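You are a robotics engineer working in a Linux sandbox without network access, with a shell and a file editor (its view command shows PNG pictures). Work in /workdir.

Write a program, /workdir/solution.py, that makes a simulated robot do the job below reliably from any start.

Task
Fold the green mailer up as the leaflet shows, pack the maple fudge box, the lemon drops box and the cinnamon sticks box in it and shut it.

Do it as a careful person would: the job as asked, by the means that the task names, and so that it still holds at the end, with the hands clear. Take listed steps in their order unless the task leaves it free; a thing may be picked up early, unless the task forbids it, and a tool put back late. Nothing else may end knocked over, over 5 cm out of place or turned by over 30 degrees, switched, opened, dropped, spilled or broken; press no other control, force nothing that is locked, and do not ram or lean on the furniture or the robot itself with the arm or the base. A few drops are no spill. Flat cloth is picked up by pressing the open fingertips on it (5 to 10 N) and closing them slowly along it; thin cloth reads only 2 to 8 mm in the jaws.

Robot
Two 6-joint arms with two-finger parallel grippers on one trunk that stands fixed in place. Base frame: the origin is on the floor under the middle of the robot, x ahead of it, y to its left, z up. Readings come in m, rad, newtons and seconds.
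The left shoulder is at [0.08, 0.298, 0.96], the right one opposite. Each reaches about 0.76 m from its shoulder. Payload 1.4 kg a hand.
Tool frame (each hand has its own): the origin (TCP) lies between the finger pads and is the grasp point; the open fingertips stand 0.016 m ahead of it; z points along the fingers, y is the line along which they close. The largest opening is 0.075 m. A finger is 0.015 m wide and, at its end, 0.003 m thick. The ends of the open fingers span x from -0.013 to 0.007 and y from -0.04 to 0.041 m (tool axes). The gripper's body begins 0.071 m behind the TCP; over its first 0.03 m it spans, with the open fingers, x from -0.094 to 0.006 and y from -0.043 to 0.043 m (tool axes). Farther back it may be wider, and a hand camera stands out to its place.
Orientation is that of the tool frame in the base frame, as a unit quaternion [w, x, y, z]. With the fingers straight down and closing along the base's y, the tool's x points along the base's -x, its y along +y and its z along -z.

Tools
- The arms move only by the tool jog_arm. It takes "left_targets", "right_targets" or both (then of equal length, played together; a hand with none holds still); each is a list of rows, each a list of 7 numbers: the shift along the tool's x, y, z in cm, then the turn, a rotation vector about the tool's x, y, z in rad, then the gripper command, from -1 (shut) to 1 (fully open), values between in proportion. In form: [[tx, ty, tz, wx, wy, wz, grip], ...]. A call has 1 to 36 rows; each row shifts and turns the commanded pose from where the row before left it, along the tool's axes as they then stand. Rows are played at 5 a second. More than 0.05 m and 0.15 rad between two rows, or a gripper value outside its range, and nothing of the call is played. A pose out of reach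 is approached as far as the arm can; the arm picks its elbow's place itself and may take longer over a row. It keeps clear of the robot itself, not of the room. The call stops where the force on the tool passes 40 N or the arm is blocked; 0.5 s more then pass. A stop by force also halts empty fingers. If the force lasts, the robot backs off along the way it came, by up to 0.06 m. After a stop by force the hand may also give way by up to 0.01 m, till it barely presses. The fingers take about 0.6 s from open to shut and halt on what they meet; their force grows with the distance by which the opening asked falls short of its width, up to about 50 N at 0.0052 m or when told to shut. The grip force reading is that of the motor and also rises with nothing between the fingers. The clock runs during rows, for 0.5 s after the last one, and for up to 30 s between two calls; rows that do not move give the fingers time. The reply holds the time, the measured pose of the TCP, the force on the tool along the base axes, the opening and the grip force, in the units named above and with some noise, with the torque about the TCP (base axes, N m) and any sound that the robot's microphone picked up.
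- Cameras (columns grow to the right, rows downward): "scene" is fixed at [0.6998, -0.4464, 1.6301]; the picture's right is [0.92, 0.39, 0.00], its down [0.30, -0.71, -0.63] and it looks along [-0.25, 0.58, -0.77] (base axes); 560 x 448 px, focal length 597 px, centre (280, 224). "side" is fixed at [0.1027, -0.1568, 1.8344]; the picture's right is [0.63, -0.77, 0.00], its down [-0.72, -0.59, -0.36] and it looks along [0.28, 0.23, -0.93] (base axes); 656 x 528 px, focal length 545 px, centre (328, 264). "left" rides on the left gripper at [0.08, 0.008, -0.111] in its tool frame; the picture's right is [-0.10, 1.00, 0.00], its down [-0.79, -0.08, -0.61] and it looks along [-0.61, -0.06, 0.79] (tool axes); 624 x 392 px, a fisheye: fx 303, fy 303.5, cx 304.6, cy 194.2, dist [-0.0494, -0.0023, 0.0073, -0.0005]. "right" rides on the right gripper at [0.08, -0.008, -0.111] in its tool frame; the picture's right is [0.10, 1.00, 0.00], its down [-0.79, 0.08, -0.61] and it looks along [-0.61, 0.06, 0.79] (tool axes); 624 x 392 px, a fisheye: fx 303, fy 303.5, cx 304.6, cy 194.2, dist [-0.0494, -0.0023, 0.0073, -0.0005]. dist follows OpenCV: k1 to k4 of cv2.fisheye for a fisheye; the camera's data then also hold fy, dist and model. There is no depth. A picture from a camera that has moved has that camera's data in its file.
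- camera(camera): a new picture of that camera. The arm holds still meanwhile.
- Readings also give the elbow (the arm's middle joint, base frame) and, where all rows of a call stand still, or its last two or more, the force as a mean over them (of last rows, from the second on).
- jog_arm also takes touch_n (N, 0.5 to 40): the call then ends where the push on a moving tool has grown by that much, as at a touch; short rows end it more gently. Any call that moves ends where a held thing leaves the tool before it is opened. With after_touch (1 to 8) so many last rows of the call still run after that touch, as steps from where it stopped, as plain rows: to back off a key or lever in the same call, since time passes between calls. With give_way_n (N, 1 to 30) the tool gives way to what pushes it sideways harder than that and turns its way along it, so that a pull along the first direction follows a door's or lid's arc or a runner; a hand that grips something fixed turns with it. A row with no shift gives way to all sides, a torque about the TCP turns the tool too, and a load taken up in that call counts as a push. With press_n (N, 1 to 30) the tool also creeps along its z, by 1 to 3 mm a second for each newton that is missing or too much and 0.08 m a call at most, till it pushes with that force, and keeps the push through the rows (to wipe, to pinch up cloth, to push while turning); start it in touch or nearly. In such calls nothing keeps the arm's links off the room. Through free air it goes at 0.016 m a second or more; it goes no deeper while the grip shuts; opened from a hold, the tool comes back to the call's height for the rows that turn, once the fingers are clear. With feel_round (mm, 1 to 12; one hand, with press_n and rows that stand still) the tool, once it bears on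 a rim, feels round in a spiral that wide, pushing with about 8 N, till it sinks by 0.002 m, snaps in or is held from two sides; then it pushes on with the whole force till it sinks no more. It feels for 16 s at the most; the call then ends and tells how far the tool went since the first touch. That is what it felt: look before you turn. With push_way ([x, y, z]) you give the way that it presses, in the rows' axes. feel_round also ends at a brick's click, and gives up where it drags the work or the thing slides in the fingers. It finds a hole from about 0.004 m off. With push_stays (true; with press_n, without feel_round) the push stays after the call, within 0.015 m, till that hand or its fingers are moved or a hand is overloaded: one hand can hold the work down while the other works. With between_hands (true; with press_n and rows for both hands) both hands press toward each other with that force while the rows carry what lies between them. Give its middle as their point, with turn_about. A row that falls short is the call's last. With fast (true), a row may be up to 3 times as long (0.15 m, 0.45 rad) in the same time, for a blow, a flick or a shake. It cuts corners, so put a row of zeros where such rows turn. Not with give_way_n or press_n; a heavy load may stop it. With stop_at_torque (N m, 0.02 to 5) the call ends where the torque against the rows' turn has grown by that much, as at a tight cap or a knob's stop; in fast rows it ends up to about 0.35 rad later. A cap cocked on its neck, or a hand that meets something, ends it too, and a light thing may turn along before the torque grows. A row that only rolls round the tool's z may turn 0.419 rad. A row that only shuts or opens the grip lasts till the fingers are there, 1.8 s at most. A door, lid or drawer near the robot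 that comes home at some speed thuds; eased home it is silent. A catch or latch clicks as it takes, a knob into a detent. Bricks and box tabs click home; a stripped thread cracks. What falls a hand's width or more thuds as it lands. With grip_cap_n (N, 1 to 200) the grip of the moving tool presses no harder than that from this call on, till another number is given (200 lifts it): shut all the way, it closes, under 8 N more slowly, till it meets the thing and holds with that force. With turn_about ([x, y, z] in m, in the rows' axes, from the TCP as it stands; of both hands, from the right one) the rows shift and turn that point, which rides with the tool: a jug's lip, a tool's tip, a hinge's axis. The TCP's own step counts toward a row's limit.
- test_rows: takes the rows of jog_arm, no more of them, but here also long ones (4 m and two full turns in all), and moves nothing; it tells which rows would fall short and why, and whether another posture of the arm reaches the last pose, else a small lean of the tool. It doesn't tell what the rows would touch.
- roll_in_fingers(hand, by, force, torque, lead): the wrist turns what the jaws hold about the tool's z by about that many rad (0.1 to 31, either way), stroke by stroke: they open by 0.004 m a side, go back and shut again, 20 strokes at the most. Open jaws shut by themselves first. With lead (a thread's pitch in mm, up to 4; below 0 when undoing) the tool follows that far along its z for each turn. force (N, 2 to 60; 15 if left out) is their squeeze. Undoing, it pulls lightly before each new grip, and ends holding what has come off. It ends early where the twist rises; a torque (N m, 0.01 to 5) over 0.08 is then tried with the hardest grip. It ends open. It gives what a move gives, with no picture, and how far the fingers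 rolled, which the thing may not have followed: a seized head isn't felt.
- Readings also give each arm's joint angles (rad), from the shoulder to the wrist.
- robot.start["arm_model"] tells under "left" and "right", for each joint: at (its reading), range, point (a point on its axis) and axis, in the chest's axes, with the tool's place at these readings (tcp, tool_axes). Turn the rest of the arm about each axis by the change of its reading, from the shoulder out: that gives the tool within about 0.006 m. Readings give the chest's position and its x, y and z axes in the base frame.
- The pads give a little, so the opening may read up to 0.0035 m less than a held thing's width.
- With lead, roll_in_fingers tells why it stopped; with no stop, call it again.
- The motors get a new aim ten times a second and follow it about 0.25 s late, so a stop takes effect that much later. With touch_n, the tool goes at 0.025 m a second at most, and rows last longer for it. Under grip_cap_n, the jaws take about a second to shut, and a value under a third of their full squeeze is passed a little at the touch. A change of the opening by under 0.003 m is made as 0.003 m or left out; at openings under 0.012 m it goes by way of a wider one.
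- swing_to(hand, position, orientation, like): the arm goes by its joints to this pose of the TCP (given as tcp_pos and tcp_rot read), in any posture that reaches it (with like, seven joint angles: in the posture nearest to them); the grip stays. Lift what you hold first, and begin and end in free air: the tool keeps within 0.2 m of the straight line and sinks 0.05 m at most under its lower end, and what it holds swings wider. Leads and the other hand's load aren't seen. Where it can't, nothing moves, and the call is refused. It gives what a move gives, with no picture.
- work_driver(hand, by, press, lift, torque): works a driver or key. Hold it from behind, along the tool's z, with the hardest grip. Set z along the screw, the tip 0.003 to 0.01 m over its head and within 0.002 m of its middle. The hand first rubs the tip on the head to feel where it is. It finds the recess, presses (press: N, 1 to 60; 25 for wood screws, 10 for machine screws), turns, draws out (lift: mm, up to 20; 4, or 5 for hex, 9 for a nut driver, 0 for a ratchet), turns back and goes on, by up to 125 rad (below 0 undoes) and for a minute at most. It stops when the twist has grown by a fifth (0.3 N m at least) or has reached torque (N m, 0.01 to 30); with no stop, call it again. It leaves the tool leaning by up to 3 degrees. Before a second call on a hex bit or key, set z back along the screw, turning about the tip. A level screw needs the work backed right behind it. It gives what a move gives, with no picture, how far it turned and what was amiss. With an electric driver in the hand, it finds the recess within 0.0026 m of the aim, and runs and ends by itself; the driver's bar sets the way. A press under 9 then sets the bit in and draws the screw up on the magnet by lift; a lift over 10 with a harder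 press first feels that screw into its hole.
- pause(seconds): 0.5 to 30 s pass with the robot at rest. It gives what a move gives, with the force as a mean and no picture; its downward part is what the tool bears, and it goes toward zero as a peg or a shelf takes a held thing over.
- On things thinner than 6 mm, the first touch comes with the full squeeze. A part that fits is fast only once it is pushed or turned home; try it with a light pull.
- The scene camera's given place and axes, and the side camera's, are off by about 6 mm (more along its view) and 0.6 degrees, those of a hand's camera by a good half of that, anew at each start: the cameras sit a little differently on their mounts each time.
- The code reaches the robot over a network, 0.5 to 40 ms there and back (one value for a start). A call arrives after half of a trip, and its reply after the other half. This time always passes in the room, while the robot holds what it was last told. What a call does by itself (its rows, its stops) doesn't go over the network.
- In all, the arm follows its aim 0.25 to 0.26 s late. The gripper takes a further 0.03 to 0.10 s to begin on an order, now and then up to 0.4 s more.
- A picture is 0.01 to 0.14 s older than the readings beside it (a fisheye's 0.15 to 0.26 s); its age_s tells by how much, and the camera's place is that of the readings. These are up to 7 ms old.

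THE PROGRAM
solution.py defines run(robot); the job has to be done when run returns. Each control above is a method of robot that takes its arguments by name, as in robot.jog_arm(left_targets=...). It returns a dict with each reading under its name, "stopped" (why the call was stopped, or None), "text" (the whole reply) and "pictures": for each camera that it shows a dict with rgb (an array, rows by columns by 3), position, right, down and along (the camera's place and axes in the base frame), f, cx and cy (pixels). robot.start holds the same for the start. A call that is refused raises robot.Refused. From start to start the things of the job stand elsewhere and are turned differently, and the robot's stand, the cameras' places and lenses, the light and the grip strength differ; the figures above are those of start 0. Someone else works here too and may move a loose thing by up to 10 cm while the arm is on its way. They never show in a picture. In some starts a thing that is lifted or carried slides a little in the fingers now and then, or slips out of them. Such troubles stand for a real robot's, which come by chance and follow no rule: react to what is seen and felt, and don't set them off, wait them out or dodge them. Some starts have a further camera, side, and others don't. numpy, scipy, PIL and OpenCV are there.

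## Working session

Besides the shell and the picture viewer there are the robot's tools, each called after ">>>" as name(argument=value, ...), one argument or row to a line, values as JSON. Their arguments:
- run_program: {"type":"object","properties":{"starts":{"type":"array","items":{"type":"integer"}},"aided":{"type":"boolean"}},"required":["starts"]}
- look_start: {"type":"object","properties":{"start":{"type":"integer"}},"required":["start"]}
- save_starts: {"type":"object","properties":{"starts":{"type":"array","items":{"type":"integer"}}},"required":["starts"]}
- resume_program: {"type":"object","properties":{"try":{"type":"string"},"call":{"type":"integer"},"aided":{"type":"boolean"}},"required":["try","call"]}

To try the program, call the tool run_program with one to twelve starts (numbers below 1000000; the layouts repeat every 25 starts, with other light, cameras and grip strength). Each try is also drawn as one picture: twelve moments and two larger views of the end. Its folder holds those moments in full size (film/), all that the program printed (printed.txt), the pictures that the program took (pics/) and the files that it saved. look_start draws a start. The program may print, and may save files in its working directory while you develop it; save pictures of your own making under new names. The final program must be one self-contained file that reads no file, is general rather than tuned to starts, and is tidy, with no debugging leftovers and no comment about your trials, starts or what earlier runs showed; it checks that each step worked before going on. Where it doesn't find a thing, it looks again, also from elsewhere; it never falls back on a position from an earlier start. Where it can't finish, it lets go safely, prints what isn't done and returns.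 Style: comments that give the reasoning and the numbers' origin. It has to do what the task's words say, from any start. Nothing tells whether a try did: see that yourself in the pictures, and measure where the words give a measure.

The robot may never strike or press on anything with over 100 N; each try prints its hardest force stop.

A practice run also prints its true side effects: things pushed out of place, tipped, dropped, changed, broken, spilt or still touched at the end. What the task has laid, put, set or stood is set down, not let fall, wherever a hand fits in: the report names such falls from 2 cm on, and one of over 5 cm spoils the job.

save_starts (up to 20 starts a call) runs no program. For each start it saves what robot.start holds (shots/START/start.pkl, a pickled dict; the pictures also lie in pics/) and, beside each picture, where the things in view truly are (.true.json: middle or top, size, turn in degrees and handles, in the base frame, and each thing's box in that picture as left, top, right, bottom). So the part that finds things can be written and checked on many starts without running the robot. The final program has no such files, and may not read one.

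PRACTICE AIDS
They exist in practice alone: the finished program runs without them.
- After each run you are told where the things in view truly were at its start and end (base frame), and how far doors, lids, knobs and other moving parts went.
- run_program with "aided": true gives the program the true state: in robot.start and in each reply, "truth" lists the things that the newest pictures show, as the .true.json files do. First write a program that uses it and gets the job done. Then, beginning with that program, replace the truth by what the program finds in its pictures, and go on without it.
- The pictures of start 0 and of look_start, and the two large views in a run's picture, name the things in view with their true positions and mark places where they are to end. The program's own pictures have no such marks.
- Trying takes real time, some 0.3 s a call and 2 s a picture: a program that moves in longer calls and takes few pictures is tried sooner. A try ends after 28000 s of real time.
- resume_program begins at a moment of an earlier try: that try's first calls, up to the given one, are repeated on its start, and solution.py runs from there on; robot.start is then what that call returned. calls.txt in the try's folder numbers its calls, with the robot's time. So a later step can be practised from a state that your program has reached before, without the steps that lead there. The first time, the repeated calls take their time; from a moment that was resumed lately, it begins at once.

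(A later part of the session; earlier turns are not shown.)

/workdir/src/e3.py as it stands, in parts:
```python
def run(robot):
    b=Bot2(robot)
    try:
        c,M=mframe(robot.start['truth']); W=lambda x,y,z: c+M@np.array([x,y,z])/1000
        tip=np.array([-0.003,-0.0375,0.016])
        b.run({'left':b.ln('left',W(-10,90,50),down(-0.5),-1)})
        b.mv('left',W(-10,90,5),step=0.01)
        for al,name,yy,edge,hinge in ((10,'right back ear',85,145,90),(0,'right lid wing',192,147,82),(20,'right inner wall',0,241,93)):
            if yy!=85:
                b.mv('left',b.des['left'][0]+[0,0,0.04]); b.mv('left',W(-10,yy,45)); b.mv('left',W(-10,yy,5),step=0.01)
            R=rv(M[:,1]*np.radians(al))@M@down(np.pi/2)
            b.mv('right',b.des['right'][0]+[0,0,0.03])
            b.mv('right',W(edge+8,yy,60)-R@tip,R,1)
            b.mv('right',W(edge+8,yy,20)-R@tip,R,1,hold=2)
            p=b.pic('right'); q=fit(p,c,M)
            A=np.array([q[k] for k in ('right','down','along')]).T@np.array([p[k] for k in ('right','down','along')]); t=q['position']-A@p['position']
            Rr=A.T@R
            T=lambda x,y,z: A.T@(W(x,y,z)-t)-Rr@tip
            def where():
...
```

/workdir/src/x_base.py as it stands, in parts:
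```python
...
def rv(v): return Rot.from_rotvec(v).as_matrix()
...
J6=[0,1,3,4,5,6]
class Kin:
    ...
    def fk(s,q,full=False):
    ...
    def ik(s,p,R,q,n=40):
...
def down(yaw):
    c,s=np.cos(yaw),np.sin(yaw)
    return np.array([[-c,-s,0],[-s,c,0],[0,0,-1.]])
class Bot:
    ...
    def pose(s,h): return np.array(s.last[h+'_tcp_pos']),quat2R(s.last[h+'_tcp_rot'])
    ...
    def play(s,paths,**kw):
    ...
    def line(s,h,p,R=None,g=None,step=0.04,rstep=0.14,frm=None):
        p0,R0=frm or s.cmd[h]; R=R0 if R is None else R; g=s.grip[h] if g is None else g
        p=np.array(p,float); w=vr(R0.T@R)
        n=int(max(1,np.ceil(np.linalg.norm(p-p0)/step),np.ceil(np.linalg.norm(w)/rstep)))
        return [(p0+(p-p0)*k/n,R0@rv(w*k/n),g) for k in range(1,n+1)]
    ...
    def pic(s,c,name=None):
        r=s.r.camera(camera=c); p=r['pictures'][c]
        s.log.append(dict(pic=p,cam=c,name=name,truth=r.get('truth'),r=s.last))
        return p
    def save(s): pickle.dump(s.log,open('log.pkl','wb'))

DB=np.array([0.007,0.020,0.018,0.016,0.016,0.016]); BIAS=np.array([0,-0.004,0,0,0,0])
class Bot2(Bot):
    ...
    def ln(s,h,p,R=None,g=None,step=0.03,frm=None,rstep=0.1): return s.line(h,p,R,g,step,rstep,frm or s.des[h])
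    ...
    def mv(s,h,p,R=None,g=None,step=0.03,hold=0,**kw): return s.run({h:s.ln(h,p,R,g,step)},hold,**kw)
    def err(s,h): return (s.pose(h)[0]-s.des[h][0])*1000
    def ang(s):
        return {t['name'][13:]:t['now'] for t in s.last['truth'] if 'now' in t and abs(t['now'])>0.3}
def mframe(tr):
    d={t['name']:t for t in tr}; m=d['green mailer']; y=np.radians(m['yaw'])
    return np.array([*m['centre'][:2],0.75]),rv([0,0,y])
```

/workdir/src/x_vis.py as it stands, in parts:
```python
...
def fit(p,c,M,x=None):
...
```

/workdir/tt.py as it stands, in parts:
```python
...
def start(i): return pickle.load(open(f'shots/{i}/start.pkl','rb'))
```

>>> run_program(
  starts=[9],
  aided=true,
)

```text
start 9: the program crashed; ended at 35 s after 28 calls; force stops 0; side effects: none; picture: runs/006_start9/film.png
truly, at the start (base frame, m): green mailer middle [0.317, 0.04, 0.751], turned -82.0 degrees; maple fudge box middle [0.242, -0.38, 0.774], turned -90.0 degrees; green mailer inside top [0.321, 0.04, 0.753], turned -82.0 degrees; lemon drops box middle [0.33, -0.38, 0.774], turned -90.0 degrees; cinnamon sticks box middle [0.418, -0.38, 0.774], turned -90.0 degrees; green mailer front wall middle [0.226, 0.027, 0.751], turned to 0.0 degrees (shut 90.0, open 0.0); green mailer right front ear middle [0.244, -0.087, 0.751], turned to -0.0 degrees (shut 90.0, open 0.0); presents board middle [0.33, -0.38, 0.758], turned -90.0 degrees; green mailer right outer wall middle [0.335, -0.088, 0.751], turned to -0.0 degrees (shut 90.0, open 0.0); green mailer right wall top middle [0.341, -0.126, 0.751], turned to 0.0 degrees (shut 90.0, open 0.0); green mailer right back ear middle [0.423, -0.061, 0.751], turned to 0.0 degrees (shut 90.0, open 0.0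); green mailer back wall middle [0.409, 0.053, 0.751], turned to -0.0 degrees (shut 90.0, open 0.0); green mailer right inner wall middle [0.346, -0.164, 0.751], turned to 0.0 degrees (shut 90.0, open 0.0); green mailer left front ear middle [0.211, 0.141, 0.751], turned to -0.0 degrees (shut 90.0, open 0.0); green mailer left outer wall middle [0.299, 0.168, 0.751], turned to -0.0 degrees (shut 90.0, open 0.0); green mailer left back ear middle [0.391, 0.167, 0.751], turned to 0.0 degrees (shut 90.0, open 0.0)
truly, at the end (base frame, m): green mailer middle [0.317, 0.04, 0.752], turned -82.0 degrees; maple fudge box middle [0.242, -0.38, 0.774], turned -90.0 degrees; green mailer inside top [0.321, 0.04, 0.753], turned -82.0 degrees; lemon drops box middle [0.33, -0.38, 0.774], turned -90.0 degrees; cinnamon sticks box middle [0.418, -0.38, 0.774], turned -90.0 degrees; green mailer back wall middle [0.408, 0.053, 0.751], turned to -0.0 degrees (shut 90.0, open 0.0); green mailer right back ear middle [0.423, -0.061, 0.752], turned to 0.0 degrees (shut 90.0, open 0.0); green mailer lid middle [0.498, 0.066, 0.752], turned to 0.0 degrees (shut 90.0, open 0.0); green mailer right outer wall middle [0.335, -0.088, 0.752], turned to 0.0 degrees (shut 90.0, open 0.0); green mailer right wall top middle [0.341, -0.126, 0.752], turned to -0.0 degrees (shut 90.0, open 0.0); green mailer left back ear middle [0.391, 0.167, 0.752], turned to 0.0 degrees (shut 90.0, open 0.0); green mailer right lid wing middle [0.513, -0.042, 0.752], turned to 0.0 degrees (shut 90.0, open 0.0); green mailer right inner wall middle [0.346, -0.164, 0.752], turned to -0.0 degrees (shut 90.0, open 0.0); green mailer left lid wing middle [0.482, 0.173, 0.752], turned to 0.0 degrees (shut 90.0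, open 0.0); green mailer left outer wall middle [0.299, 0.168, 0.752], turned to 0.0 degrees (shut 90.0, open 0.0); green mailer tuck flap middle [0.584, 0.078, 0.752], turned to -0.0 degrees (shut 90.0, open 0.0)
truly, parts that move: green mailer front wall turns from 90 (shut) to 0 (open) degrees: 0 at the start, 0 to 0 on the way, -0 at the end; green mailer right front ear turns from 90 (shut) to 0 (open) degrees: -0 at the start, -0 to -0 on the way, 0 at the end; green mailer right outer wall turns from 90 (shut) to 0 (open) degrees: -0 at the start, -0 to -0 on the way, 0 at the end; green mailer right wall top turns from 90 (shut) to 0 (open) degrees: 0 at the start, 0 to 0 on the way, -0 at the end; green mailer right back ear turns from 90 (shut) to 0 (open) degrees: 0 at the start, 0 to 0 on the way, 0 at the end; green mailer back wall turns from 90 (shut) to 0 (open) degrees: -0 at the start, -0 to -0 on the way, -0 at the end; green mailer right inner wall turns from 90 (shut) to 0 (open) degrees: 0 at the start, 0 to 0 on the way, -0 at the end; green mailer left front ear turns from 90 (shut) to 0 (open) degrees: -0 at the start, -0 to -0 on the way, -0 at the end
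478  -5.5799] [ 0.0002 -2.9191 -1.2837]
z 5 [187.9  68.7  27.2]
x -4 [183.5  72.5  35.6] [-0.5, -1.5, -1.8] {}
x -12 [176.6  67.4  29.7] [-6.2, -3.5, 0.7] {}
x -20 [170.1  68.2  30.8] [-7.4, -4.6, 1.8] {}
a 3 [170.6  69.9  33.3] [-5.0, -2.2, -0.4] {}
a 6 [170.2  69.7  33.5] [-3.9, -2.8, -0.3] {}
a 10 [170.1  69.7  33.5] [-4.7, -1.9, -1.2] {}
a 15 [170.1  69.8  33.6] [-4.6, -1.9, -2.3] {}
a 20 [170.1  69.9  33.6] [-5.0, -2.0, -1.1] {}
a 30 [170.1  70.   33.7] [-4.0, -1.2, -1.1] {}
a 40 [170.   70.3  33.7] [-4.4, -1.8, -1.8] {}
a 50 [169.   70.9  35.5] [-6.5, -3.3, 0.8] {}
a 60 [165.8  69.9  35.8] [-7.2, -4.3, 0.5] {}
released {}
later {}
UNREACH left [0.5057 0.0766 0.795 ] 0.030817271654466034 [ 0.4675  1.2852  0.5283  1.3265  1.5708 -0.0326]
UNREACH left [0.5057 0.0766 0.787 ] 0.0710124424981405 [ 0.4675  1.3715  0.3749  1.394   1.5708 -0.0326]
UNREACH left [0.5057 0.0766 0.779 ] 0.009692447351114575 [ 0.4675  1.6728  0.0349  1.5359  1.5708 -0.0326]
UNREACH left [0.5057 0.0766 0.771 ] 0.009855418050779533 [ 0.4675  1.6528  0.0349  1.5359  1.5708 -0.0326]
UNREACH left [0.5057 0.0766 0.763 ] 0.009909204035233248 [ 0.4675  1.5979  0.0349  1.5273  1.5708 -0.0326]
UNREACH left [0.5057 0.0766 0.755 ] 0.00880237769192239 [ 0.4675  1.6256  0.0349  1.5249  1.5708 -0.0326]
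Traceback (most recent call last):
  File "solution.py", line 163, in run
    b.mv('left',b.des['left'][0]+[0,0,0.04]); b.mv('left',W(-10,yy,45)); b.mv('left',W(-10,yy,5),step=0.01)
                                                                         ~~~~^^^^^^^^^^^^^^^^^^^^^^^^^^^^^^
  File "solution.py", line 96, in mv
    def mv(s,h,p,R=None,g=None,step=0.03,hold=0,**kw): return s.run({h:s.ln(h,p,R,g,step)},hold,**kw)
                                                              ~~~~~^^^^^^^^^^^^^^^^^^^^^^^^^^^^^^^^^^
  File "solution.py", line 94, in run
    r=s.play(out,**kw); s.log[-1]['des']=dict(s.des)
  File "solution.py", line 55, in play
    r=s.r.jog_arm(**{h+'_targets':s.rows(h,v[i:i+36]) for h,v in paths.items()},**kw)
Refused: row 2 steps farther than a row can; nothing moved
```

```bash
cd /workdir; cat $(ls -d runs/* | tail -1)/printed.txt | cut -c1-200
```

```text
183 0.4730962959880677 [-12.5568   1.2478  -5.5799] [ 0.0002 -2.9191 -1.2837]
z 5 [187.9  68.7  27.2]
x -4 [183.5  72.5  35.6] [-0.5, -1.5, -1.8] {}
x -12 [176.6  67.4  29.7] [-6.2, -3.5, 0.7] {}
x -20 [170.1  68.2  30.8] [-7.4, -4.6, 1.8] {}
a 3 [170.6  69.9  33.3] [-5.0, -2.2, -0.4] {}
a 6 [170.2  69.7  33.5] [-3.9, -2.8, -0.3] {}
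a 10 [170.1  69.7  33.5] [-4.7, -1.9, -1.2] {}
a 15 [170.1  69.8  33.6] [-4.6, -1.9, -2.3] {}
a 20 [170.1  69.9  33.6] [-5.0, -2.0, -1.1] {}
a 30 [170.1  70.   33.7] [-4.0, -1.2, -1.1] {}
a 40 [170.   70.3  33.7] [-4.4, -1.8, -1.8] {}
a 50 [169.   70.9  35.5] [-6.5, -3.3, 0.8] {}
a 60 [165.8  69.9  35.8] [-7.2, -4.3, 0.5] {}
released {}
later {}
UNREACH left [0.5057 0.0766 0.795 ] 0.030817271654466034 [ 0.4675  1.2852  0.5283  1.3265  1.5708 -0.0326]
UNREACH left [0.5057 0.0766 0.787 ] 0.0710124424981405 [ 0.4675  1.3715  0.3749  1.394   1.5708 -0.0326]
UNREACH left [0.5057 0.0766 0.779 ] 0.009692447351114575 [ 0.4675  1.6728  0.0349  1.5359  1.5708 -0.0326]
UNREACH left [0.5057 0.0766 0.771 ] 0.009855418050779533 [ 0.4675  1.6528  0.0349  1.5359  1.5708 -0.0326]
UNREACH left [0.5057 0.0766 0.763 ] 0.009909204035233248 [ 0.4675  1.5979  0.0349  1.5273  1.5708 -0.0326]
UNREACH left [0.5057 0.0766 0.755 ] 0.00880237769192239 [ 0.4675  1.6256  0.0349  1.5249  1.5708 -0.0326]
Traceback (most recent call last):
  File "solution.py", line 163, in run
    b.mv('left',b.des['left'][0]+[0,0,0.04]); b.mv('left',W(-10,yy,45)); b.mv('left',W(-10,yy,5),step=0.01)
                                                                         ~~~~^^^^^^^^^^^^^^^^^^^^^^^^^^^^^^
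  File "solution.py", line 96, in mv
    def mv(s,h,p,R=None,g=None,step=0.03,hold=0,**kw): return s.run({h:s.ln(h,p,R,g,step)},hold,**kw)
                                                              ~~~~~^^^^^^^^^^^^^^^^^^^^^^^^^^^^^^^^^^
  File "solution.py", line 94, in run
    r=s.play(out,**kw); s.log[-1]['des']=dict(s.des)
  File "solution.py", line 55, in play
    r=s.r.jog_arm(**{h+'_targets':s.rows(h,v[i:i+36]) for h,v in paths.items()},**kw)
Refused: row 2 steps farther than a row can; nothing moved
```

```bash
cd /workdir; python3 -c "
import cv2,numpy as np,glob
f=sorted(glob.glob('runs/006_start9/film/*.png'))
cv2.imwrite('v/g.png',cv2.resize(np.hstack([cv2.imread(f[5])[:330,100:480],cv2.imread(f[8])[:330,100:480]]),None,fx=2,fy=2,interpolation=cv2.INTER_CUBIC))
"
```

```text
(no output)
```

View /workdir/v/g.png

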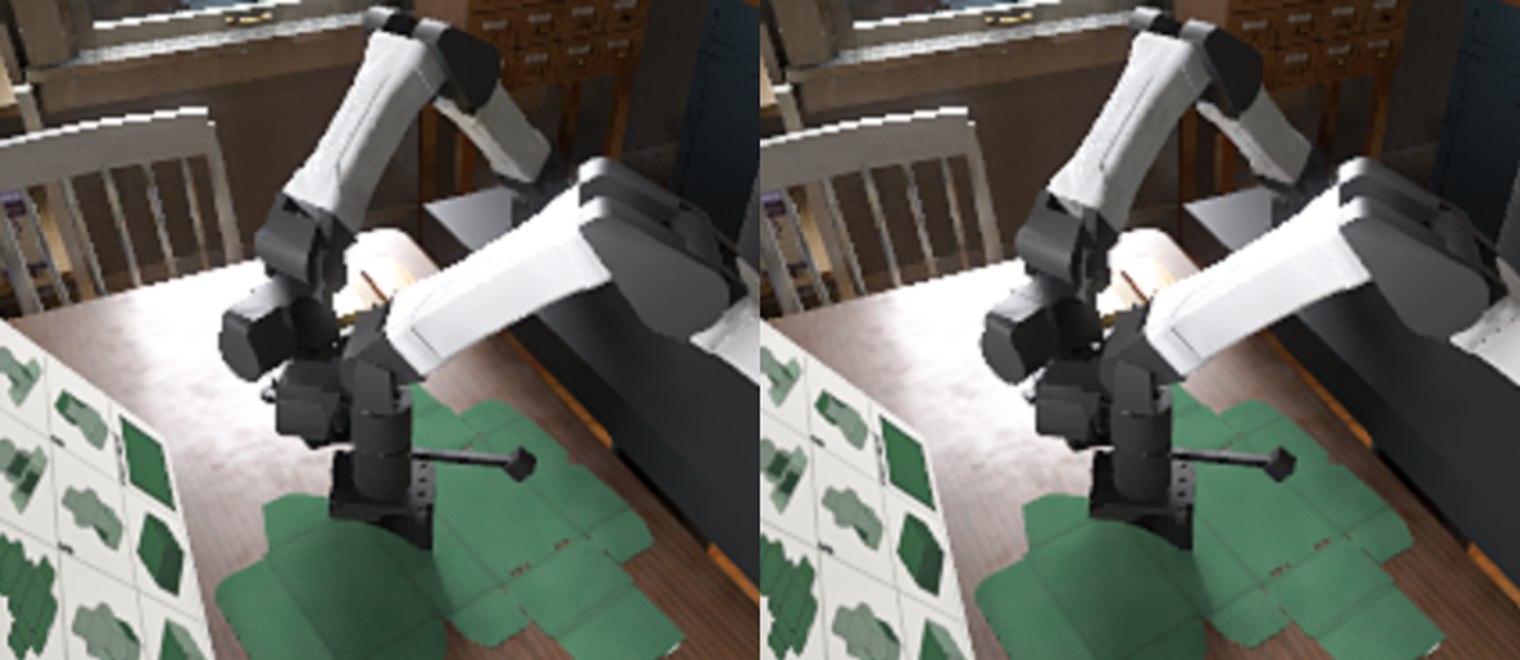

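```bash
cd /workdir; python3 - <<'E'
s=open('src/e3.py').read()
s=s.replace("""        b.run({'left':b.ln('left',W(-10,90,50),down(-0.5),-1)})
        b.mv('left',W(-10,90,5),step=0.01)
""","""        RL=rv([0,0,-0.9])@rv([0,-0.7,0])@down(0); TL=lambda x,y,z: W(x,y,z)-RL@[0,0,0.016]
        b.run({'left':b.ln('left',TL(-10,90,40),RL,-1)})
        b.mv('left',TL(-10,90,-14),step=0.01)
""")
s=s.replace("b.mv('left',W(-10,yy,45)); b.mv('left',W(-10,yy,5),step=0.01)","b.mv('left',TL(-10,yy,30)); b.mv('left',TL(-10,yy,-14),step=0.01)")
s=s.replace("R=rv(M[:,1]*np.radians(al))@M@down(np.pi/2)","R=rv(M[:,1]*np.radians(al))@M@down(np.pi/2)")
open('src/e3.py','w').write(s)
E
cat src/x_base.py src/x_vis.py src/e3.py > solution.py
```

```text
(no output)
```

>>> run_program(
  starts=[9],
  aided=true,
)

```text
start 9: the program crashed; ended at 42 s after 30 calls; force stops 0; side effects: gift mailer lid is still touched; picture: runs/007_start9/film.png
truly, at the start (base frame, m): green mailer middle [0.317, 0.04, 0.751], turned -82.0 degrees; maple fudge box middle [0.242, -0.38, 0.774], turned -90.0 degrees; green mailer inside top [0.321, 0.04, 0.753], turned -82.0 degrees; lemon drops box middle [0.33, -0.38, 0.774], turned -90.0 degrees; cinnamon sticks box middle [0.418, -0.38, 0.774], turned -90.0 degrees; green mailer front wall middle [0.226, 0.027, 0.751], turned to 0.0 degrees (shut 90.0, open 0.0); green mailer right front ear middle [0.244, -0.087, 0.751], turned to -0.0 degrees (shut 90.0, open 0.0); presents board middle [0.33, -0.38, 0.758], turned -90.0 degrees; green mailer right outer wall middle [0.335, -0.088, 0.751], turned to -0.0 degrees (shut 90.0, open 0.0); green mailer right wall top middle [0.341, -0.126, 0.751], turned to 0.0 degrees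 (shut 90.0, open 0.0); green mailer right back ear middle [0.423, -0.061, 0.751], turned to 0.0 degrees (shut 90.0, open 0.0); green mailer back wall middle [0.409, 0.053, 0.751], turned to -0.0 degrees (shut 90.0, open 0.0); green mailer right inner wall middle [0.346, -0.164, 0.751], turned to 0.0 degrees (shut 90.0, open 0.0); green mailer left front ear middle [0.211, 0.141, 0.751], turned to -0.0 degrees (shut 90.0, open 0.0); green mailer left outer wall middle [0.299, 0.168, 0.751], turned to -0.0 degrees (shut 90.0, open 0.0); green mailer left back ear middle [0.391, 0.167, 0.751], turned to 0.0 degrees (shut 90.0, open 0.0)
truly, at the end (base frame, m): green mailer middle [0.337, 0.027, 0.752], turned -83.0 degrees; maple fudge box middle [0.242, -0.38, 0.774], turned -90.0 degrees; green mailer inside top [0.341, 0.028, 0.753], turned -83.0 degrees; lemon drops box middle [0.33, -0.38, 0.774], turned -90.0 degrees; cinnamon sticks box middle [0.418, -0.38, 0.774], turned -90.0 degrees; green mailer lid middle [0.518, 0.049, 0.751], turned to 0.0 degrees (shut 90.0, open 0.0); green mailer left lid wing middle [0.505, 0.156, 0.752], turned to 0.1 degrees (shut 90.0, open 0.0); green mailer back wall middle [0.428, 0.038, 0.751], turned to -0.0 degrees (shut 90.0, open 0.0); green mailer tuck flap middle [0.604, 0.059, 0.752], turned to 0.1 degrees (shut 90.0, open 0.0); green mailer left back ear middle [0.413, 0.152, 0.752], turned to 0.1 degrees (shut 90.0, open 0.0); green mailer right lid wing middle [0.53, -0.059, 0.752], turned to 0.1 degrees (shut 90.0, open 0.0); green mailer right back ear middle [0.44, -0.076, 0.752], turned to 0.1 degrees (shut 90.0, open 0.0); green mailer right outer wall middle [0.352, -0.101, 0.752], turned to -0.0 degrees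 (shut 90.0, open 0.0); green mailer right wall top middle [0.357, -0.14, 0.752], turned to 0.0 degrees (shut 90.0, open 0.0); green mailer left outer wall middle [0.322, 0.155, 0.752], turned to 0.0 degrees (shut 90.0, open 0.0); green mailer right inner wall middle [0.361, -0.177, 0.752], turned to -0.0 degrees (shut 90.0, open 0.0)
truly, parts that move: green mailer front wall turns from 90 (shut) to 0 (open) degrees: 0 at the start, 0 to 0 on the way, -0 at the end; green mailer right front ear turns from 90 (shut) to 0 (open) degrees: -0 at the start, -0 to -0 on the way, 0 at the end; green mailer right outer wall turns from 90 (shut) to 0 (open) degrees: -0 at the start, -0 to -0 on the way, -0 at the end; green mailer right wall top turns from 90 (shut) to 0 (open) degrees: 0 at the start, 0 to 0 on the way, 0 at the end; green mailer right back ear turns from 90 (shut) to 0 (open) degrees: 0 at the start, 0 to 0.1 on the way, 0.1 at the end; green mailer back wall turns from 90 (shut) to 0 (open) degrees: -0 at the start, -0 to -0 on the way, -0 at the end; green mailer right inner wall turns from 90 (shut) to 0 (open) degrees: 0 at the start, 0 to 0 on the way, -0 at the end; green mailer left front ear turns from 90 (shut) to 0 (open) degrees: -0 at the start, -0 to -0 on the way, -0 at the end
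154 0.0900218560604184 [-26.9534  14.3715  -2.7206] [-0.5087 -2.5579 -1.1948]
z 5 [156.7  85.9   8.6]
x -4 [142.7  83.7   6.2] [-6.9, -3.2, 0.3] {}
x -12 [132.4  86.1  10.5] [-7.9, -4.3, 0.7] {}
x -20 [126.   85.6  11.1] [-8.2, -4.7, 0.6] {}
a 3 [128.4  86.   12.1] [-0.2, -0.1, -1.9] {}
a 6 [129.   84.8  12.6] [-3.1, 0.1, -1.6] {}
a 10 [127.9  83.4  13.4] [-1.8, -0.3, -3.0] {}
a 15 [127.2  82.5  15.6] [-1.2, -1.4, -2.3] {}
a 20 [126.2  81.5  18.9] [-0.8, -0.1, -4.3] {}
a 30 [123.7  82.5  25.9] [-0.4, -1.5, -3.9] {}
a 40 [119.3  81.2  33. ] [-0.5, -0.1, -3.6] {}
a 50 [114.4  83.3  39.7] [-0.7, -1.7, -2.1] {}
a 60 [109.5  82.2  44.5] [-6.1, -3.9, -0.2] {}
released {}
later {}
UNREACH right [ 0.4771 -0.0519  0.8639] 0.008080506116910292 [0.4744 1.5127 0.0349 1.5359 1.4739 0.3279]
UNREACH right [ 0.4988 -0.051   0.845 ] 0.019407892611017403 [0.4721 1.4358 0.0349 1.5359 1.5224 0.3287]
UNREACH right [ 0.5205 -0.0501  0.826 ] 0.032950644314298304 [0.47   1.4765 0.0349 1.5359 1.5708 0.3307]
Traceback (most recent call last):
  File "solution.py", line 167, in run
    b.mv('right',W(edge+8,yy,60)-R@tip,R,1)
    ~~~~^^^^^^^^^^^^^^^^^^^^^^^^^^^^^^^^^^^
  File "solution.py", line 96, in mv
    def mv(s,h,p,R=None,g=None,step=0.03,hold=0,**kw): return s.run({h:s.ln(h,p,R,g,step)},hold,**kw)
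                                                              ~~~~~^^^^^^^^^^^^^^^^^^^^^^^^^^^^^^^^^^
  File "solution.py", line 94, in run
    r=s.play(out,**kw); s.log[-1]['des']=dict(s.des)
  File "solution.py", line 55, in play
    r=s.r.jog_arm(**{h+'_targets':s.rows(h,v[i:i+36]) for h,v in paths.items()},**kw)
Refused: row 2 steps farther than a row can; nothing moved
```

```bash
cd /workdir; cat $(ls -d runs/* | tail -1)/printed.txt | cut -c1-200 | head -50
```

```text
154 0.0900218560604184 [-26.9534  14.3715  -2.7206] [-0.5087 -2.5579 -1.1948]
z 5 [156.7  85.9   8.6]
x -4 [142.7  83.7   6.2] [-6.9, -3.2, 0.3] {}
x -12 [132.4  86.1  10.5] [-7.9, -4.3, 0.7] {}
x -20 [126.   85.6  11.1] [-8.2, -4.7, 0.6] {}
a 3 [128.4  86.   12.1] [-0.2, -0.1, -1.9] {}
a 6 [129.   84.8  12.6] [-3.1, 0.1, -1.6] {}
a 10 [127.9  83.4  13.4] [-1.8, -0.3, -3.0] {}
a 15 [127.2  82.5  15.6] [-1.2, -1.4, -2.3] {}
a 20 [126.2  81.5  18.9] [-0.8, -0.1, -4.3] {}
a 30 [123.7  82.5  25.9] [-0.4, -1.5, -3.9] {}
a 40 [119.3  81.2  33. ] [-0.5, -0.1, -3.6] {}
a 50 [114.4  83.3  39.7] [-0.7, -1.7, -2.1] {}
a 60 [109.5  82.2  44.5] [-6.1, -3.9, -0.2] {}
released {}
later {}
UNREACH right [ 0.4771 -0.0519  0.8639] 0.008080506116910292 [0.4744 1.5127 0.0349 1.5359 1.4739 0.3279]
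UNREACH right [ 0.4988 -0.051   0.845 ] 0.019407892611017403 [0.4721 1.4358 0.0349 1.5359 1.5224 0.3287]
UNREACH right [ 0.5205 -0.0501  0.826 ] 0.032950644314298304 [0.47   1.4765 0.0349 1.5359 1.5708 0.3307]
Traceback (most recent call last):
  File "solution.py", line 167, in run
    b.mv('right',W(edge+8,yy,60)-R@tip,R,1)
    ~~~~^^^^^^^^^^^^^^^^^^^^^^^^^^^^^^^^^^^
  File "solution.py", line 96, in mv
    def mv(s,h,p,R=None,g=None,step=0.03,hold=0,**kw): return s.run({h:s.ln(h,p,R,g,step)},hold,**kw)
                                                              ~~~~~^^^^^^^^^^^^^^^^^^^^^^^^^^^^^^^^^^
  File "solution.py", line 94, in run
    r=s.play(out,**kw); s.log[-1]['des']=dict(s.des)
  File "solution.py", line 55, in play
    r=s.r.jog_arm(**{h+'_targets':s.rows(h,v[i:i+36]) for h,v in paths.items()},**kw)
Refused: row 2 steps farther than a row can; nothing moved
```

```bash
cd /workdir; cat > lg.py <<'E'
import sys; sys.path.insert(0,'src')
from x_base import *; from tt import *
import glob
run=sorted(glob.glob('runs/*'))[-1] if len(sys.argv)<2 else glob.glob(f'runs/{sys.argv[1]}*')[0]
L=pickle.load(open(run+'/log.pkl','rb')); s=start(int(run.split('start')[1]))
K={h:Kin(s['arm_model'][h],np.array(s['chest position'])) for h in ('left','right')}
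for i,l in enumerate(L[:16]):
    if 'paths' not in l: continue
    r=l['r']; m=[t for t in r['truth'] if t['name']=='green mailer'][0]
    for h in l['paths']:
        q=np.array(r[h+'_joint angles'])[J6]; p,R,g=l['paths'][h][-1]; qc,e=K[h].ik(p,R,q)
        print(i,h,m['centre'],q,np.round((q-qc)*1000),np.round((r[h+'_tcp_pos']-l['des'][h][0])*1000,1),r[h+'_contact_force'],[x for x in r['text'].split('\n') if not x.startswith(('left_','right_','chest','clock','left joints','right joints'))][:2] and '')
print(L[8]['r']['text'][:1500])
E
python3 lg.py;  python3 -c "
import cv2,numpy as np,glob
f=sorted(glob.glob('runs/007_start9/film/*.png'))
cv2.imwrite('v/g.png',cv2.resize(np.hstack([cv2.imread(f[3])[:330,100:480],cv2.imread(f[5])[:330,100:480]]),None,fx=2,fy=2,interpolation=cv2.INTER_CUBIC))
"
```

```text
0 left [0.317, 0.04, 0.751] [ 0.531  0.401  2.244 -0.134  1.354 -0.267] [  7. -20. -13.  50.  33.  36.] [-6.6  6.  -4. ] [0.5, -0.4, 2.7] []
1 left [0.331, 0.03, 0.752] [ 0.531  0.546  2.264 -0.403  1.323 -0.293] [  7. -57. -19. -10.   2.  10.] [11.4 -8.3 20. ] [-5.9, 4.0, 16.5] []
2 right [0.332, 0.029, 0.752] [-0.239  0.194  1.468  1.461  1.564 -0.26 ] [  1. -21.  20. -30.   2.  -0.] [ 2.3 -0.5  0.4] [-4.5, 2.4, -3.8] []
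3 right [0.332, 0.029, 0.752] [0.489 0.796 1.318 0.967 1.412 0.346] [ -2. -17.  23.  11.  21. -19.] [-0.7  1.  -0.7] [-7.2, -4.5, 0.0] []
4 right [0.332, 0.029, 0.752] [0.489 0.859 1.375 0.855 1.405 0.351] [ -2. -14. -16.  19.  14. -14.] [-2.8  1.3 -0.8] [2.7, 1.2, 0.6] []
6 right [0.332, 0.029, 0.752] [0.424 0.977 1.194 0.944 1.382 0.284] [ -2. -20.  13. -23.  22.  22.] [ 5.8 -2.7  1.6] [-8.4, -3.7, 0.7] []
7 right [0.332, 0.029, 0.752] [0.426 0.977 1.211 0.939 1.377 0.272] [ -3. -27. -12.  18.  17.   8.] [ 1.5 -3.6  3.5] [0.2, 0.3, 2.9] []
8 right [0.332, 0.029, 0.752] [0.454 0.995 1.189 0.948 1.375 0.304] [-11. -19.  30. -19.  12. -15.] [-1.1 -1.9 -0.7] [-6.9, -3.2, 0.3] []
9 right [0.332, 0.029, 0.752] [0.473 1.005 1.148 0.969 1.375 0.318] [ -8. -18.   8.  -4.   9. -17.] [0.9 0.7 3.5] [-7.9, -4.3, 0.7] []
10 right [0.332, 0.029, 0.752] [0.487 1.011 1.134 0.974 1.375 0.332] [ -9. -23.  14.  -6.   6. -19.] [ 0.7 -1.   4.1] [-8.2, -4.7, 0.6] []
11 right [0.332, 0.029, 0.752] [0.48  1.009 1.134 0.977 1.375 0.33 ] [  2.  24.  14. -13.   7.  15.] [ 1.2 -1.3  1.1] [-0.2, -0.1, -1.9] []
12 right [0.332, 0.029, 0.752] [0.482 1.009 1.134 0.983 1.375 0.33 ] [  2.  27.  18. -14.   7.  14.] [ 0.1 -2.2 -0.8] [-3.1, 0.1, -1.6] []
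13 right [0.332, 0.029, 0.752] [0.483 1.009 1.131 0.99  1.375 0.33 ] [ -1.  31.  21. -17.   7.   9.] [-1.5 -1.6 -3.2] [-1.8, -0.3, -3.0] []
14 right [0.332, 0.029, 0.752] [0.485 1.009 1.124 1.004 1.375 0.33 ] [ -9.  35.  22. -15.   7.  -1.] [-2.5 -1.8 -4.9] [-1.2, -1.4, -2.3] []
15 right [0.332, 0.029, 0.752] [0.489 1.009 1.112 1.021 1.375 0.332] [ -7.  39.  19. -11.   7. -15.] [-3.4 -1.8 -5.6] [-0.8, -0.1, -4.3] []
clock: 13.3
left_tcp_pos: [0.4108, 0.0612, 0.7682]
left_tcp_rot: [0.344, 0.411, 0.829, -0.159]
left_contact_force: [-4.4, 1.2, 12.5]
left_torque: [0.11, 0.04, 0.1]
left_grip_width: 0.0
left_grip_force: 37.0
left_joint angles: [0.529, 0.552, 0.0, 2.265, -0.417, 1.318, -0.293]
left_elbow: [0.1967, 0.2201, 1.185]
right_tcp_pos: [0.4331, -0.0675, 0.7771]
right_tcp_rot: [-0.031, -0.076, 0.992, 0.093]
right_contact_force: [-6.9, -3.2, 0.3]
right_torque: [-0.04, -0.1, 0.05]
right_grip_width: 0.0749
right_grip_force: 0.1
right_joint angles: [0.454, 0.995, 0.0, 1.189, 0.948, 1.375, 0.304]
right_elbow: [0.277, -0.1937, 1.104]
right joints allow a turn about the tool's z of: [1.745, -2.443]
chest position: [-0.0001, -0.0, 0.9599]
chest axes: [[1.0, 0.0, 0.0002], [0.0, 1.0, 0.0], [-0.0002, 0.0, 1.0]]
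```

View /workdir/v/g.png

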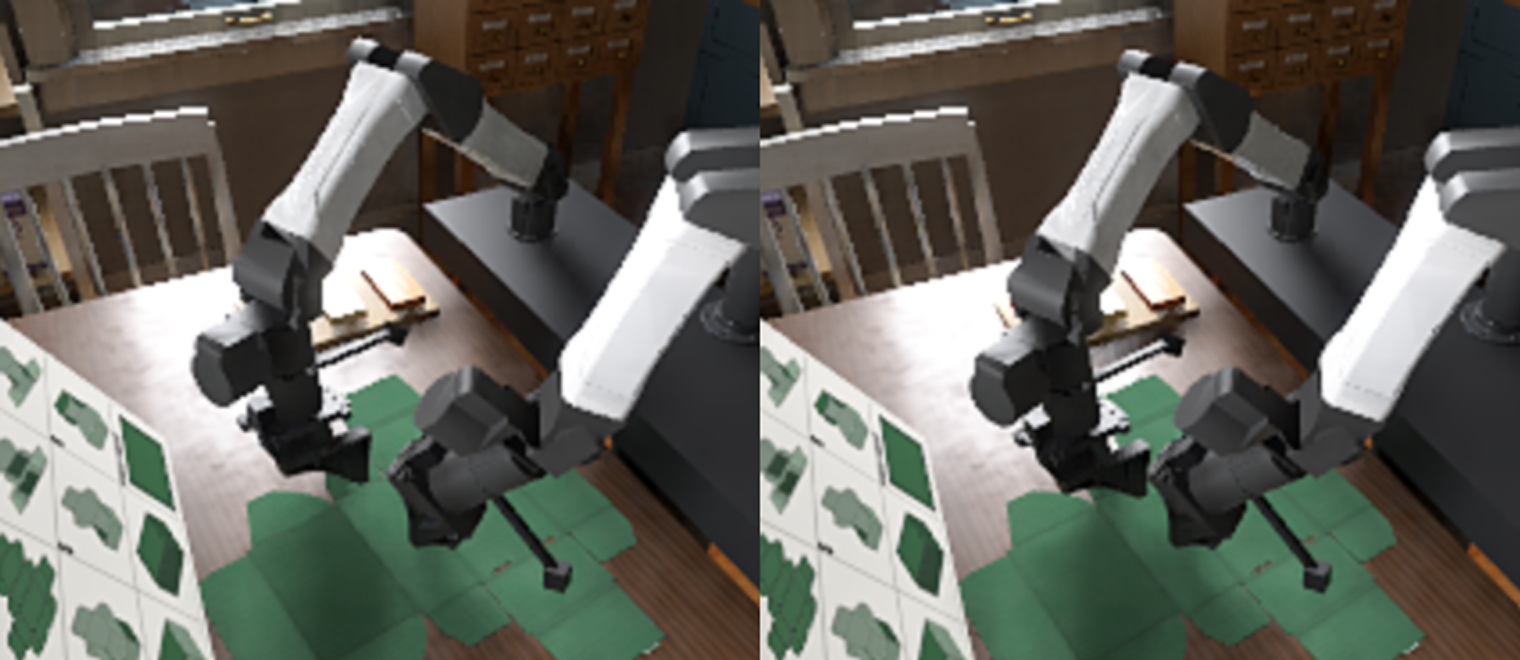

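```bash
cd /workdir; cat >> src/x_base.py <<'E'

KP=np.array([80,80,80,10,10,10.])
class Bot3(Bot2):
    def __init__(s,robot):
        super().__init__(robot); s.F={h:np.zeros(3) for h in s.cmd}; s.qa=dict(s.qd)
    def mv(s,h,p=None,R=None,g=None,F=None,step=0.03,hold=0,n=1,**kw):
        return s.run({h:s.seg(h,p,R,g,F,step,n)},hold,**kw)
    def seg(s,h,p=None,R=None,g=None,F=None,step=0.03,n=1):
        p=s.des[h][0] if p is None else p
        F=np.zeros(3) if F is None else np.array(F,float)
        d=np.linalg.norm(p-s.des[h][0])
        v=s.ln(h,p,R,g,min(step,d/n+1e-9)); v=v if len(v)>=n else v+[v[-1]]*(n-len(v))
        return [(*w,s.F[h]+(F-s.F[h])*(k+1)/len(v)) for k,w in enumerate(v)]
    def run(s,paths,hold=0,**kw):
        out={}
        for h,v in paths.items():
            K=s.kin[h]; o=[]
            for p,R,g,F in v:
                q,e=K.ik(p,R,s.qd[h])
                if e>1e-3: raise RuntimeError(f'UNREACH {h} {p} {e} {q}')
                s.qd[h]=q; qa=q+K.fk(q,True)[2][:3].T@F/KP
                s.off[h]=np.clip(s.off[h]+8*(qa-s.qa[h]),-DB,DB); s.qa[h]=qa
                o.append((*K.fk(np.clip(qa+s.off[h]+BIAS,K.rng[:,0],K.rng[:,1])),g))
            s.des[h]=v[-1][:2]; s.F[h]=v[-1][3]
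            oo=[]; frm=s.cmd[h]
            for p,R,g in o: oo+=s.line(h,p,R,g,0.049,0.149,frm); frm=(p,R)
            out[h]=oo+[oo[-1]]*hold
        r=s.play(out,**kw); s.log[-1]['des']=dict(s.des)
        return r
E
cat > src/e4.py <<'E'
def run(robot):
    b=Bot3(robot)
    try:
        c,M=mframe(robot.start['truth']); W=lambda x,y,z: c+M@np.array([x,y,z])/1000
        tip=np.array([-0.003,-0.0375,0.016])
        RL=rv([0,0,-0.9])@rv([0,-0.6,0])@down(0); TL=lambda x,y,z: W(x,y,z)-RL@[0,0,0.016]
        for al,name,yy,edge,hinge in ((10,'right front ear',-85,145,90),(10,'right inner wall',0,241,93)):
            b.mv('left',b.des['left'][0]+[0,0,0.02]); b.mv('left',TL(-20,yy,30),RL,-1)
            b.mv('left',TL(-20,yy,3),step=0.01); print(b.err('left'))
            r=b.mv('left',b.pose('left')[0]-[0,0,0.002],F=[0,0,-12],n=4); print(b.err('left'),r['left_contact_force'],mframe(r['truth'])[0])
            R=rv(M[:,1]*np.radians(al))@M@down(np.pi/2)
            b.mv('right',b.des['right'][0]+[0,0,0.02])
            b.mv('right',W(edge+8,yy,60)-R@tip,R,1)
            b.mv('right',W(edge+8,yy,20)-R@tip,R,1,hold=2)
            p=b.pic('right'); q=fit(p,c,M)
            A=np.array([q[k] for k in ('right','down','along')]).T@np.array([p[k] for k in ('right','down','along')]); t=q['position']-A@p['position']
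            Rr=A.T@R
            T=lambda x,y,z: A.T@(W(x,y,z)-t)-Rr@tip
            def where():
                P,Rm=b.pose('right'); return np.round(M.T@(A@(P+Rm@tip)+t-c)*1000,1)
            b.mv('right',T(edge+6,yy,10),Rr); print(where())
            b.mv('right',T(edge+6,yy,0),F=[0,0,-2],step=0.003); print(where())
            z0=where()[2]
            for f in (2,4,6):
                r=b.mv('right',T(edge,yy,z0),F=M@[-f,0,-1],n=3); print('f',f,where(),r['right_contact_force'],b.ang())
            x0=where()[0]
            for a in (3,6,10,15,20,30,40,50,60):
                An=np.radians(a); rad=x0-hinge-(0 if yy else a/6)
                r=b.mv('right',T(hinge+rad*np.cos(An),yy,z0+rad*np.sin(An)),F=M@[-5*np.cos(An),0,-5*np.sin(An)+1],step=0.004); print('a',a,where(),r['right_contact_force'],b.ang())
            b.pic('right')
            b.mv('right',b.des['right'][0]+M@[0.02,0,0.03],hold=3); b.pic('right'); print('released',b.ang())
            robot.pause(seconds=10); b.mv('right',b.des['right'][0]); print('later',b.ang())
    finally: b.save()
E
cat src/x_base.py src/x_vis.py src/e4.py > solution.py
```

```text
(no output)
```

>>> run_program(
  starts=[9],
  aided=true,
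)

```text
start 9: the program ran to its end; ended at 78 s after 54 calls; force stops 0; side effects: none; picture: runs/008_start9/film.png
truly, at the start (base frame, m): green mailer middle [0.317, 0.04, 0.751], turned -82.0 degrees; maple fudge box middle [0.242, -0.38, 0.774], turned -90.0 degrees; green mailer inside top [0.321, 0.04, 0.753], turned -82.0 degrees; lemon drops box middle [0.33, -0.38, 0.774], turned -90.0 degrees; cinnamon sticks box middle [0.418, -0.38, 0.774], turned -90.0 degrees; green mailer front wall middle [0.226, 0.027, 0.751], turned to 0.0 degrees (shut 90.0, open 0.0); green mailer right front ear middle [0.244, -0.087, 0.751], turned to -0.0 degrees (shut 90.0, open 0.0); presents board middle [0.33, -0.38, 0.758], turned -90.0 degrees; green mailer right outer wall middle [0.335, -0.088, 0.751], turned to -0.0 degrees (shut 90.0, open 0.0); green mailer right wall top middle [0.341, -0.126, 0.751], turned to 0.0 degrees (shut 90.0, open 0.0); green mailer right back ear middle [0.423, -0.061, 0.751], turned to 0.0 degrees (shut 90.0, open 0.0); green mailer back wall middle [0.409, 0.053, 0.751], turned to -0.0 degrees (shut 90.0, open 0.0); green mailer right inner wall middle [0.346, -0.164, 0.751], turned to 0.0 degrees (shut 90.0, open 0.0); green mailer left front ear middle [0.211, 0.141, 0.751], turned to -0.0 degrees (shut 90.0, open 0.0); green mailer left outer wall middle [0.299, 0.168, 0.751], turned to -0.0 degrees (shut 90.0, open 0.0); green mailer left back ear middle [0.391, 0.167, 0.751], turned to 0.0 degrees (shut 90.0, open 0.0)
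truly, at the end (base frame, m): green mailer middle [0.32, 0.077, 0.752], turned -85.0 degrees; maple fudge box middle [0.242, -0.38, 0.774], turned -90.0 degrees; green mailer inside top [0.324, 0.077, 0.753], turned -85.0 degrees; lemon drops box middle [0.33, -0.38, 0.774], turned -90.0 degrees; cinnamon sticks box middle [0.418, -0.38, 0.774], turned -90.0 degrees; green mailer front wall middle [0.228, 0.069, 0.752], turned to 0.0 degrees (shut 90.0, open 0.0); green mailer left outer wall middle [0.308, 0.205, 0.751], turned to -0.0 degrees (shut 90.0, open 0.0); green mailer left front ear middle [0.219, 0.183, 0.752], turned to 0.0 degrees (shut 90.0, open 0.0); green mailer back wall middle [0.411, 0.085, 0.751], turned to -0.0 degrees (shut 90.0, open 0.0); green mailer right wall top middle [0.335, -0.09, 0.752], turned to -0.0 degrees (shut 90.0, open 0.0); green mailer right outer wall middle [0.331, -0.052, 0.752], turned to 0.0 degrees (shut 90.0, open 0.0); green mailer right inner wall middle [0.338, -0.128, 0.752], turned to -0.0 degrees (shut 90.0, open 0.0); green mailer right front ear middle [0.24, -0.046, 0.752], turned to 0.0 degrees (shut 90.0, open 0.0); green mailer left wall top middle [0.304, 0.244, 0.751], turned to 0.0 degrees (shut 90.0, open 0.0); green mailer left back ear middle [0.399, 0.2, 0.752], turned to 0.0 degrees (shut 90.0, open 0.0); green mailer right back ear middle [0.42, -0.03, 0.752], turned to 0.0 degrees (shut 90.0, open 0.0)
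truly, parts that move: green mailer front wall turns from 90 (shut) to 0 (open) degrees: 0 at the start, 0 to 0 on the way, 0 at the end; green mailer right front ear turns from 90 (shut) to 0 (open) degrees: -0 at the start, -0 to -0 on the way, 0 at the end; green mailer right outer wall turns from 90 (shut) to 0 (open) degrees: -0 at the start, -0 to -0 on the way, 0 at the end; green mailer right wall top turns from 90 (shut) to 0 (open) degrees: 0 at the start, 0 to 0 on the way, -0 at the end; green mailer right back ear turns from 90 (shut) to 0 (open) degrees: 0 at the start, 0 to 0 on the way, 0 at the end; green mailer back wall turns from 90 (shut) to 0 (open) degrees: -0 at the start, -0 to -0 on the way, -0 at the end; green mailer right inner wall turns from 90 (shut) to 0 (open) degrees: 0 at the start, 0 to 0 on the way, -0 at the end; green mailer left front ear turns from 90 (shut) to 0 (open) degrees: -0 at the start, -0 to -0 on the way, 0 at the end
[  4.872  -10.0524  49.8946]
[-17.4  20.3  26.1] [1.0, 0.4, -3.8] [0.317 0.04  0.75 ]
170 0.47048268225790013 [-9.4907  2.6036 -0.4535] [-0.1755 -2.0246 -1.3953]
[152.4 -86.3   8.1]
[153.  -85.4   3.4]
f 2 [137.9 -77.7   6.9] [0.2, -1.3, -0.9] {}
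f 4 [126.2 -75.2   7.7] [0.5, -1.1, -1.2] {}
f 6 [114.4 -68.9  10.2] [1.0, -1.6, -1.2] {}
a 3 [ 87.2 -73.8   9.5] [-3.3, -4.2, 1.5] {}
a 6 [ 87.  -73.5  11.1] [-2.3, -3.5, 0.0] {}
a 10 [ 86.8 -73.3  11.6] [0.8, -1.4, -3.3] {}
a 15 [ 86.6 -73.4  12.7] [1.2, -0.8, -4.6] {}
a 20 [ 87.9 -76.   13.4] [0.4, -2.3, -4.2] {}
a 30 [ 89.5 -76.7  15.9] [0.3, -1.6, -3.3] {}
a 40 [ 92.7 -78.4  16.8] [1.5, -1.7, -3.4] {}
a 50 [ 92.8 -79.1  19.4] [-0.6, -1.5, -2.5] {}
a 60 [ 94.5 -81.1  19.9] [-0.6, -2.3, -1.8] {}
released {}
later {}
[ 4.3993 -0.8822 50.3946]
[-27.5  27.2  18. ] [-0.3, -0.6, -4.0] [0.319 0.047 0.75 ]
253 0.45292187323806704 [-4.4434 -4.806  -4.4204] [-0.2692 -2.4649  0.3824]
[249.6   0.5   8.7]
[249.5  -3.6  -0.8]
f 2 [240.1  -1.2  -0.4] [-5.1, -4.1, 0.9] {}
f 4 [231.4   0.6  -0.3] [-2.9, -3.1, 2.8] {}
f 6 [218.7   2.9  -0.1] [-2.4, -2.4, 0.9] {}
a 3 [195.9   2.1   6.4] [-0.3, -0.8, -3.7] {}
a 6 [195.3   1.7  12.6] [-0.8, -1.2, -2.9] {}
a 10 [194.1   2.   20.3] [-0.1, -1.0, -3.5] {}
a 15 [192.2   2.5  30.2] [-0.5, -1.1, -2.1] {}
a 20 [188.2   0.7  38.9] [0.0, -0.9, -3.4] {}
a 30 [179.2   2.6  57.1] [0.3, -0.3, -2.3] {}
a 40 [171.    0.9  69.1] [0.5, -0.9, -2.8] {}
a 50 [157.5   0.3  80. ] [-1.7, -1.8, -2.8] {}
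a 60 [143.9   0.1  92.6] [-4.9, -4.3, -0.3] {}
released {}
later {}
```

```bash
cd /workdir; cat $(ls -d runs/* | tail -1)/printed.txt | cut -c1-200 | head -28
```

```text
[  4.872  -10.0524  49.8946]
[-17.4  20.3  26.1] [1.0, 0.4, -3.8] [0.317 0.04  0.75 ]
170 0.47048268225790013 [-9.4907  2.6036 -0.4535] [-0.1755 -2.0246 -1.3953]
[152.4 -86.3   8.1]
[153.  -85.4   3.4]
f 2 [137.9 -77.7   6.9] [0.2, -1.3, -0.9] {}
f 4 [126.2 -75.2   7.7] [0.5, -1.1, -1.2] {}
f 6 [114.4 -68.9  10.2] [1.0, -1.6, -1.2] {}
a 3 [ 87.2 -73.8   9.5] [-3.3, -4.2, 1.5] {}
a 6 [ 87.  -73.5  11.1] [-2.3, -3.5, 0.0] {}
a 10 [ 86.8 -73.3  11.6] [0.8, -1.4, -3.3] {}
a 15 [ 86.6 -73.4  12.7] [1.2, -0.8, -4.6] {}
a 20 [ 87.9 -76.   13.4] [0.4, -2.3, -4.2] {}
a 30 [ 89.5 -76.7  15.9] [0.3, -1.6, -3.3] {}
a 40 [ 92.7 -78.4  16.8] [1.5, -1.7, -3.4] {}
a 50 [ 92.8 -79.1  19.4] [-0.6, -1.5, -2.5] {}
a 60 [ 94.5 -81.1  19.9] [-0.6, -2.3, -1.8] {}
released {}
later {}
[ 4.3993 -0.8822 50.3946]
[-27.5  27.2  18. ] [-0.3, -0.6, -4.0] [0.319 0.047 0.75 ]
253 0.45292187323806704 [-4.4434 -4.806  -4.4204] [-0.2692 -2.4649  0.3824]
[249.6   0.5   8.7]
[249.5  -3.6  -0.8]
f 2 [240.1  -1.2  -0.4] [-5.1, -4.1, 0.9] {}
f 4 [231.4   0.6  -0.3] [-2.9, -3.1, 2.8] {}
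f 6 [218.7   2.9  -0.1] [-2.4, -2.4, 0.9] {}
a 3 [195.9   2.1   6.4] [-0.3, -0.8, -3.7] {}
```

```bash
cd /workdir; python3 - <<'E'
import pickle
L=pickle.load(open('runs/008_start9/log.pkl','rb'))
for i in range(4):
    r=L[i]['r']; print(i,L[i]['des']['left'][0],r['left_tcp_pos'],r['left_joint angles'],r['left_contact_force'],r['stopped'],[k for k in r if k not in L[0]['r']])
print(L[2]['r']['text'][650:1200])
import cv2,numpy as np,glob
f=sorted(glob.glob('runs/008_start9/film/*.png'))
cv2.imwrite('v/g.png',np.hstack([cv2.imread(f[2]),cv2.imread(f[7])]))
E
```

```text
0 [ 0.2707 -0.0232  0.9836] [0.2718, -0.0262, 0.9857] [0.909, 0.555, 0.0, 1.086, 1.47, 1.576, 0.89] [-4.6, 6.7, -2.4] None []
1 [0.22442795 0.05505244 0.79320537] [0.2256, 0.0511, 0.8144] [0.997, 0.086, 0.0, 2.499, 0.061, 1.646, 0.204] [4.2, -3.1, -0.5] None ['left hand out of reach, approached as far as the arm can']
2 [0.22442795 0.05505244 0.76620537] [0.2293, 0.045, 0.8161] [0.998, 0.087, 0.0, 2.503, 0.024, 1.646, 0.195] [2.6, -1.9, 0.8] None ['left hand out of reach, approached as far as the arm can']
3 [0.2293 0.045  0.8141] [0.2119, 0.0653, 0.8402] [0.997, 0.019, 0.0, 2.402, 0.349, 1.621, 0.199] [1.0, 0.4, -3.8] None []
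ght_joint angles: [-0.237, 0.188, 0.0, 1.597, 1.354, 1.564, -0.26]
right_elbow: [0.1281, -0.316, 1.2189]
left joints allow a turn about the tool's z of: [1.047, -1.92]
chest position: [0.0001, -0.0, 0.9599]
chest axes: [[1.0, 0.0, 0.0], [0.0, 1.0, 0.0], [0.0, 0.0, 1.0]]
```

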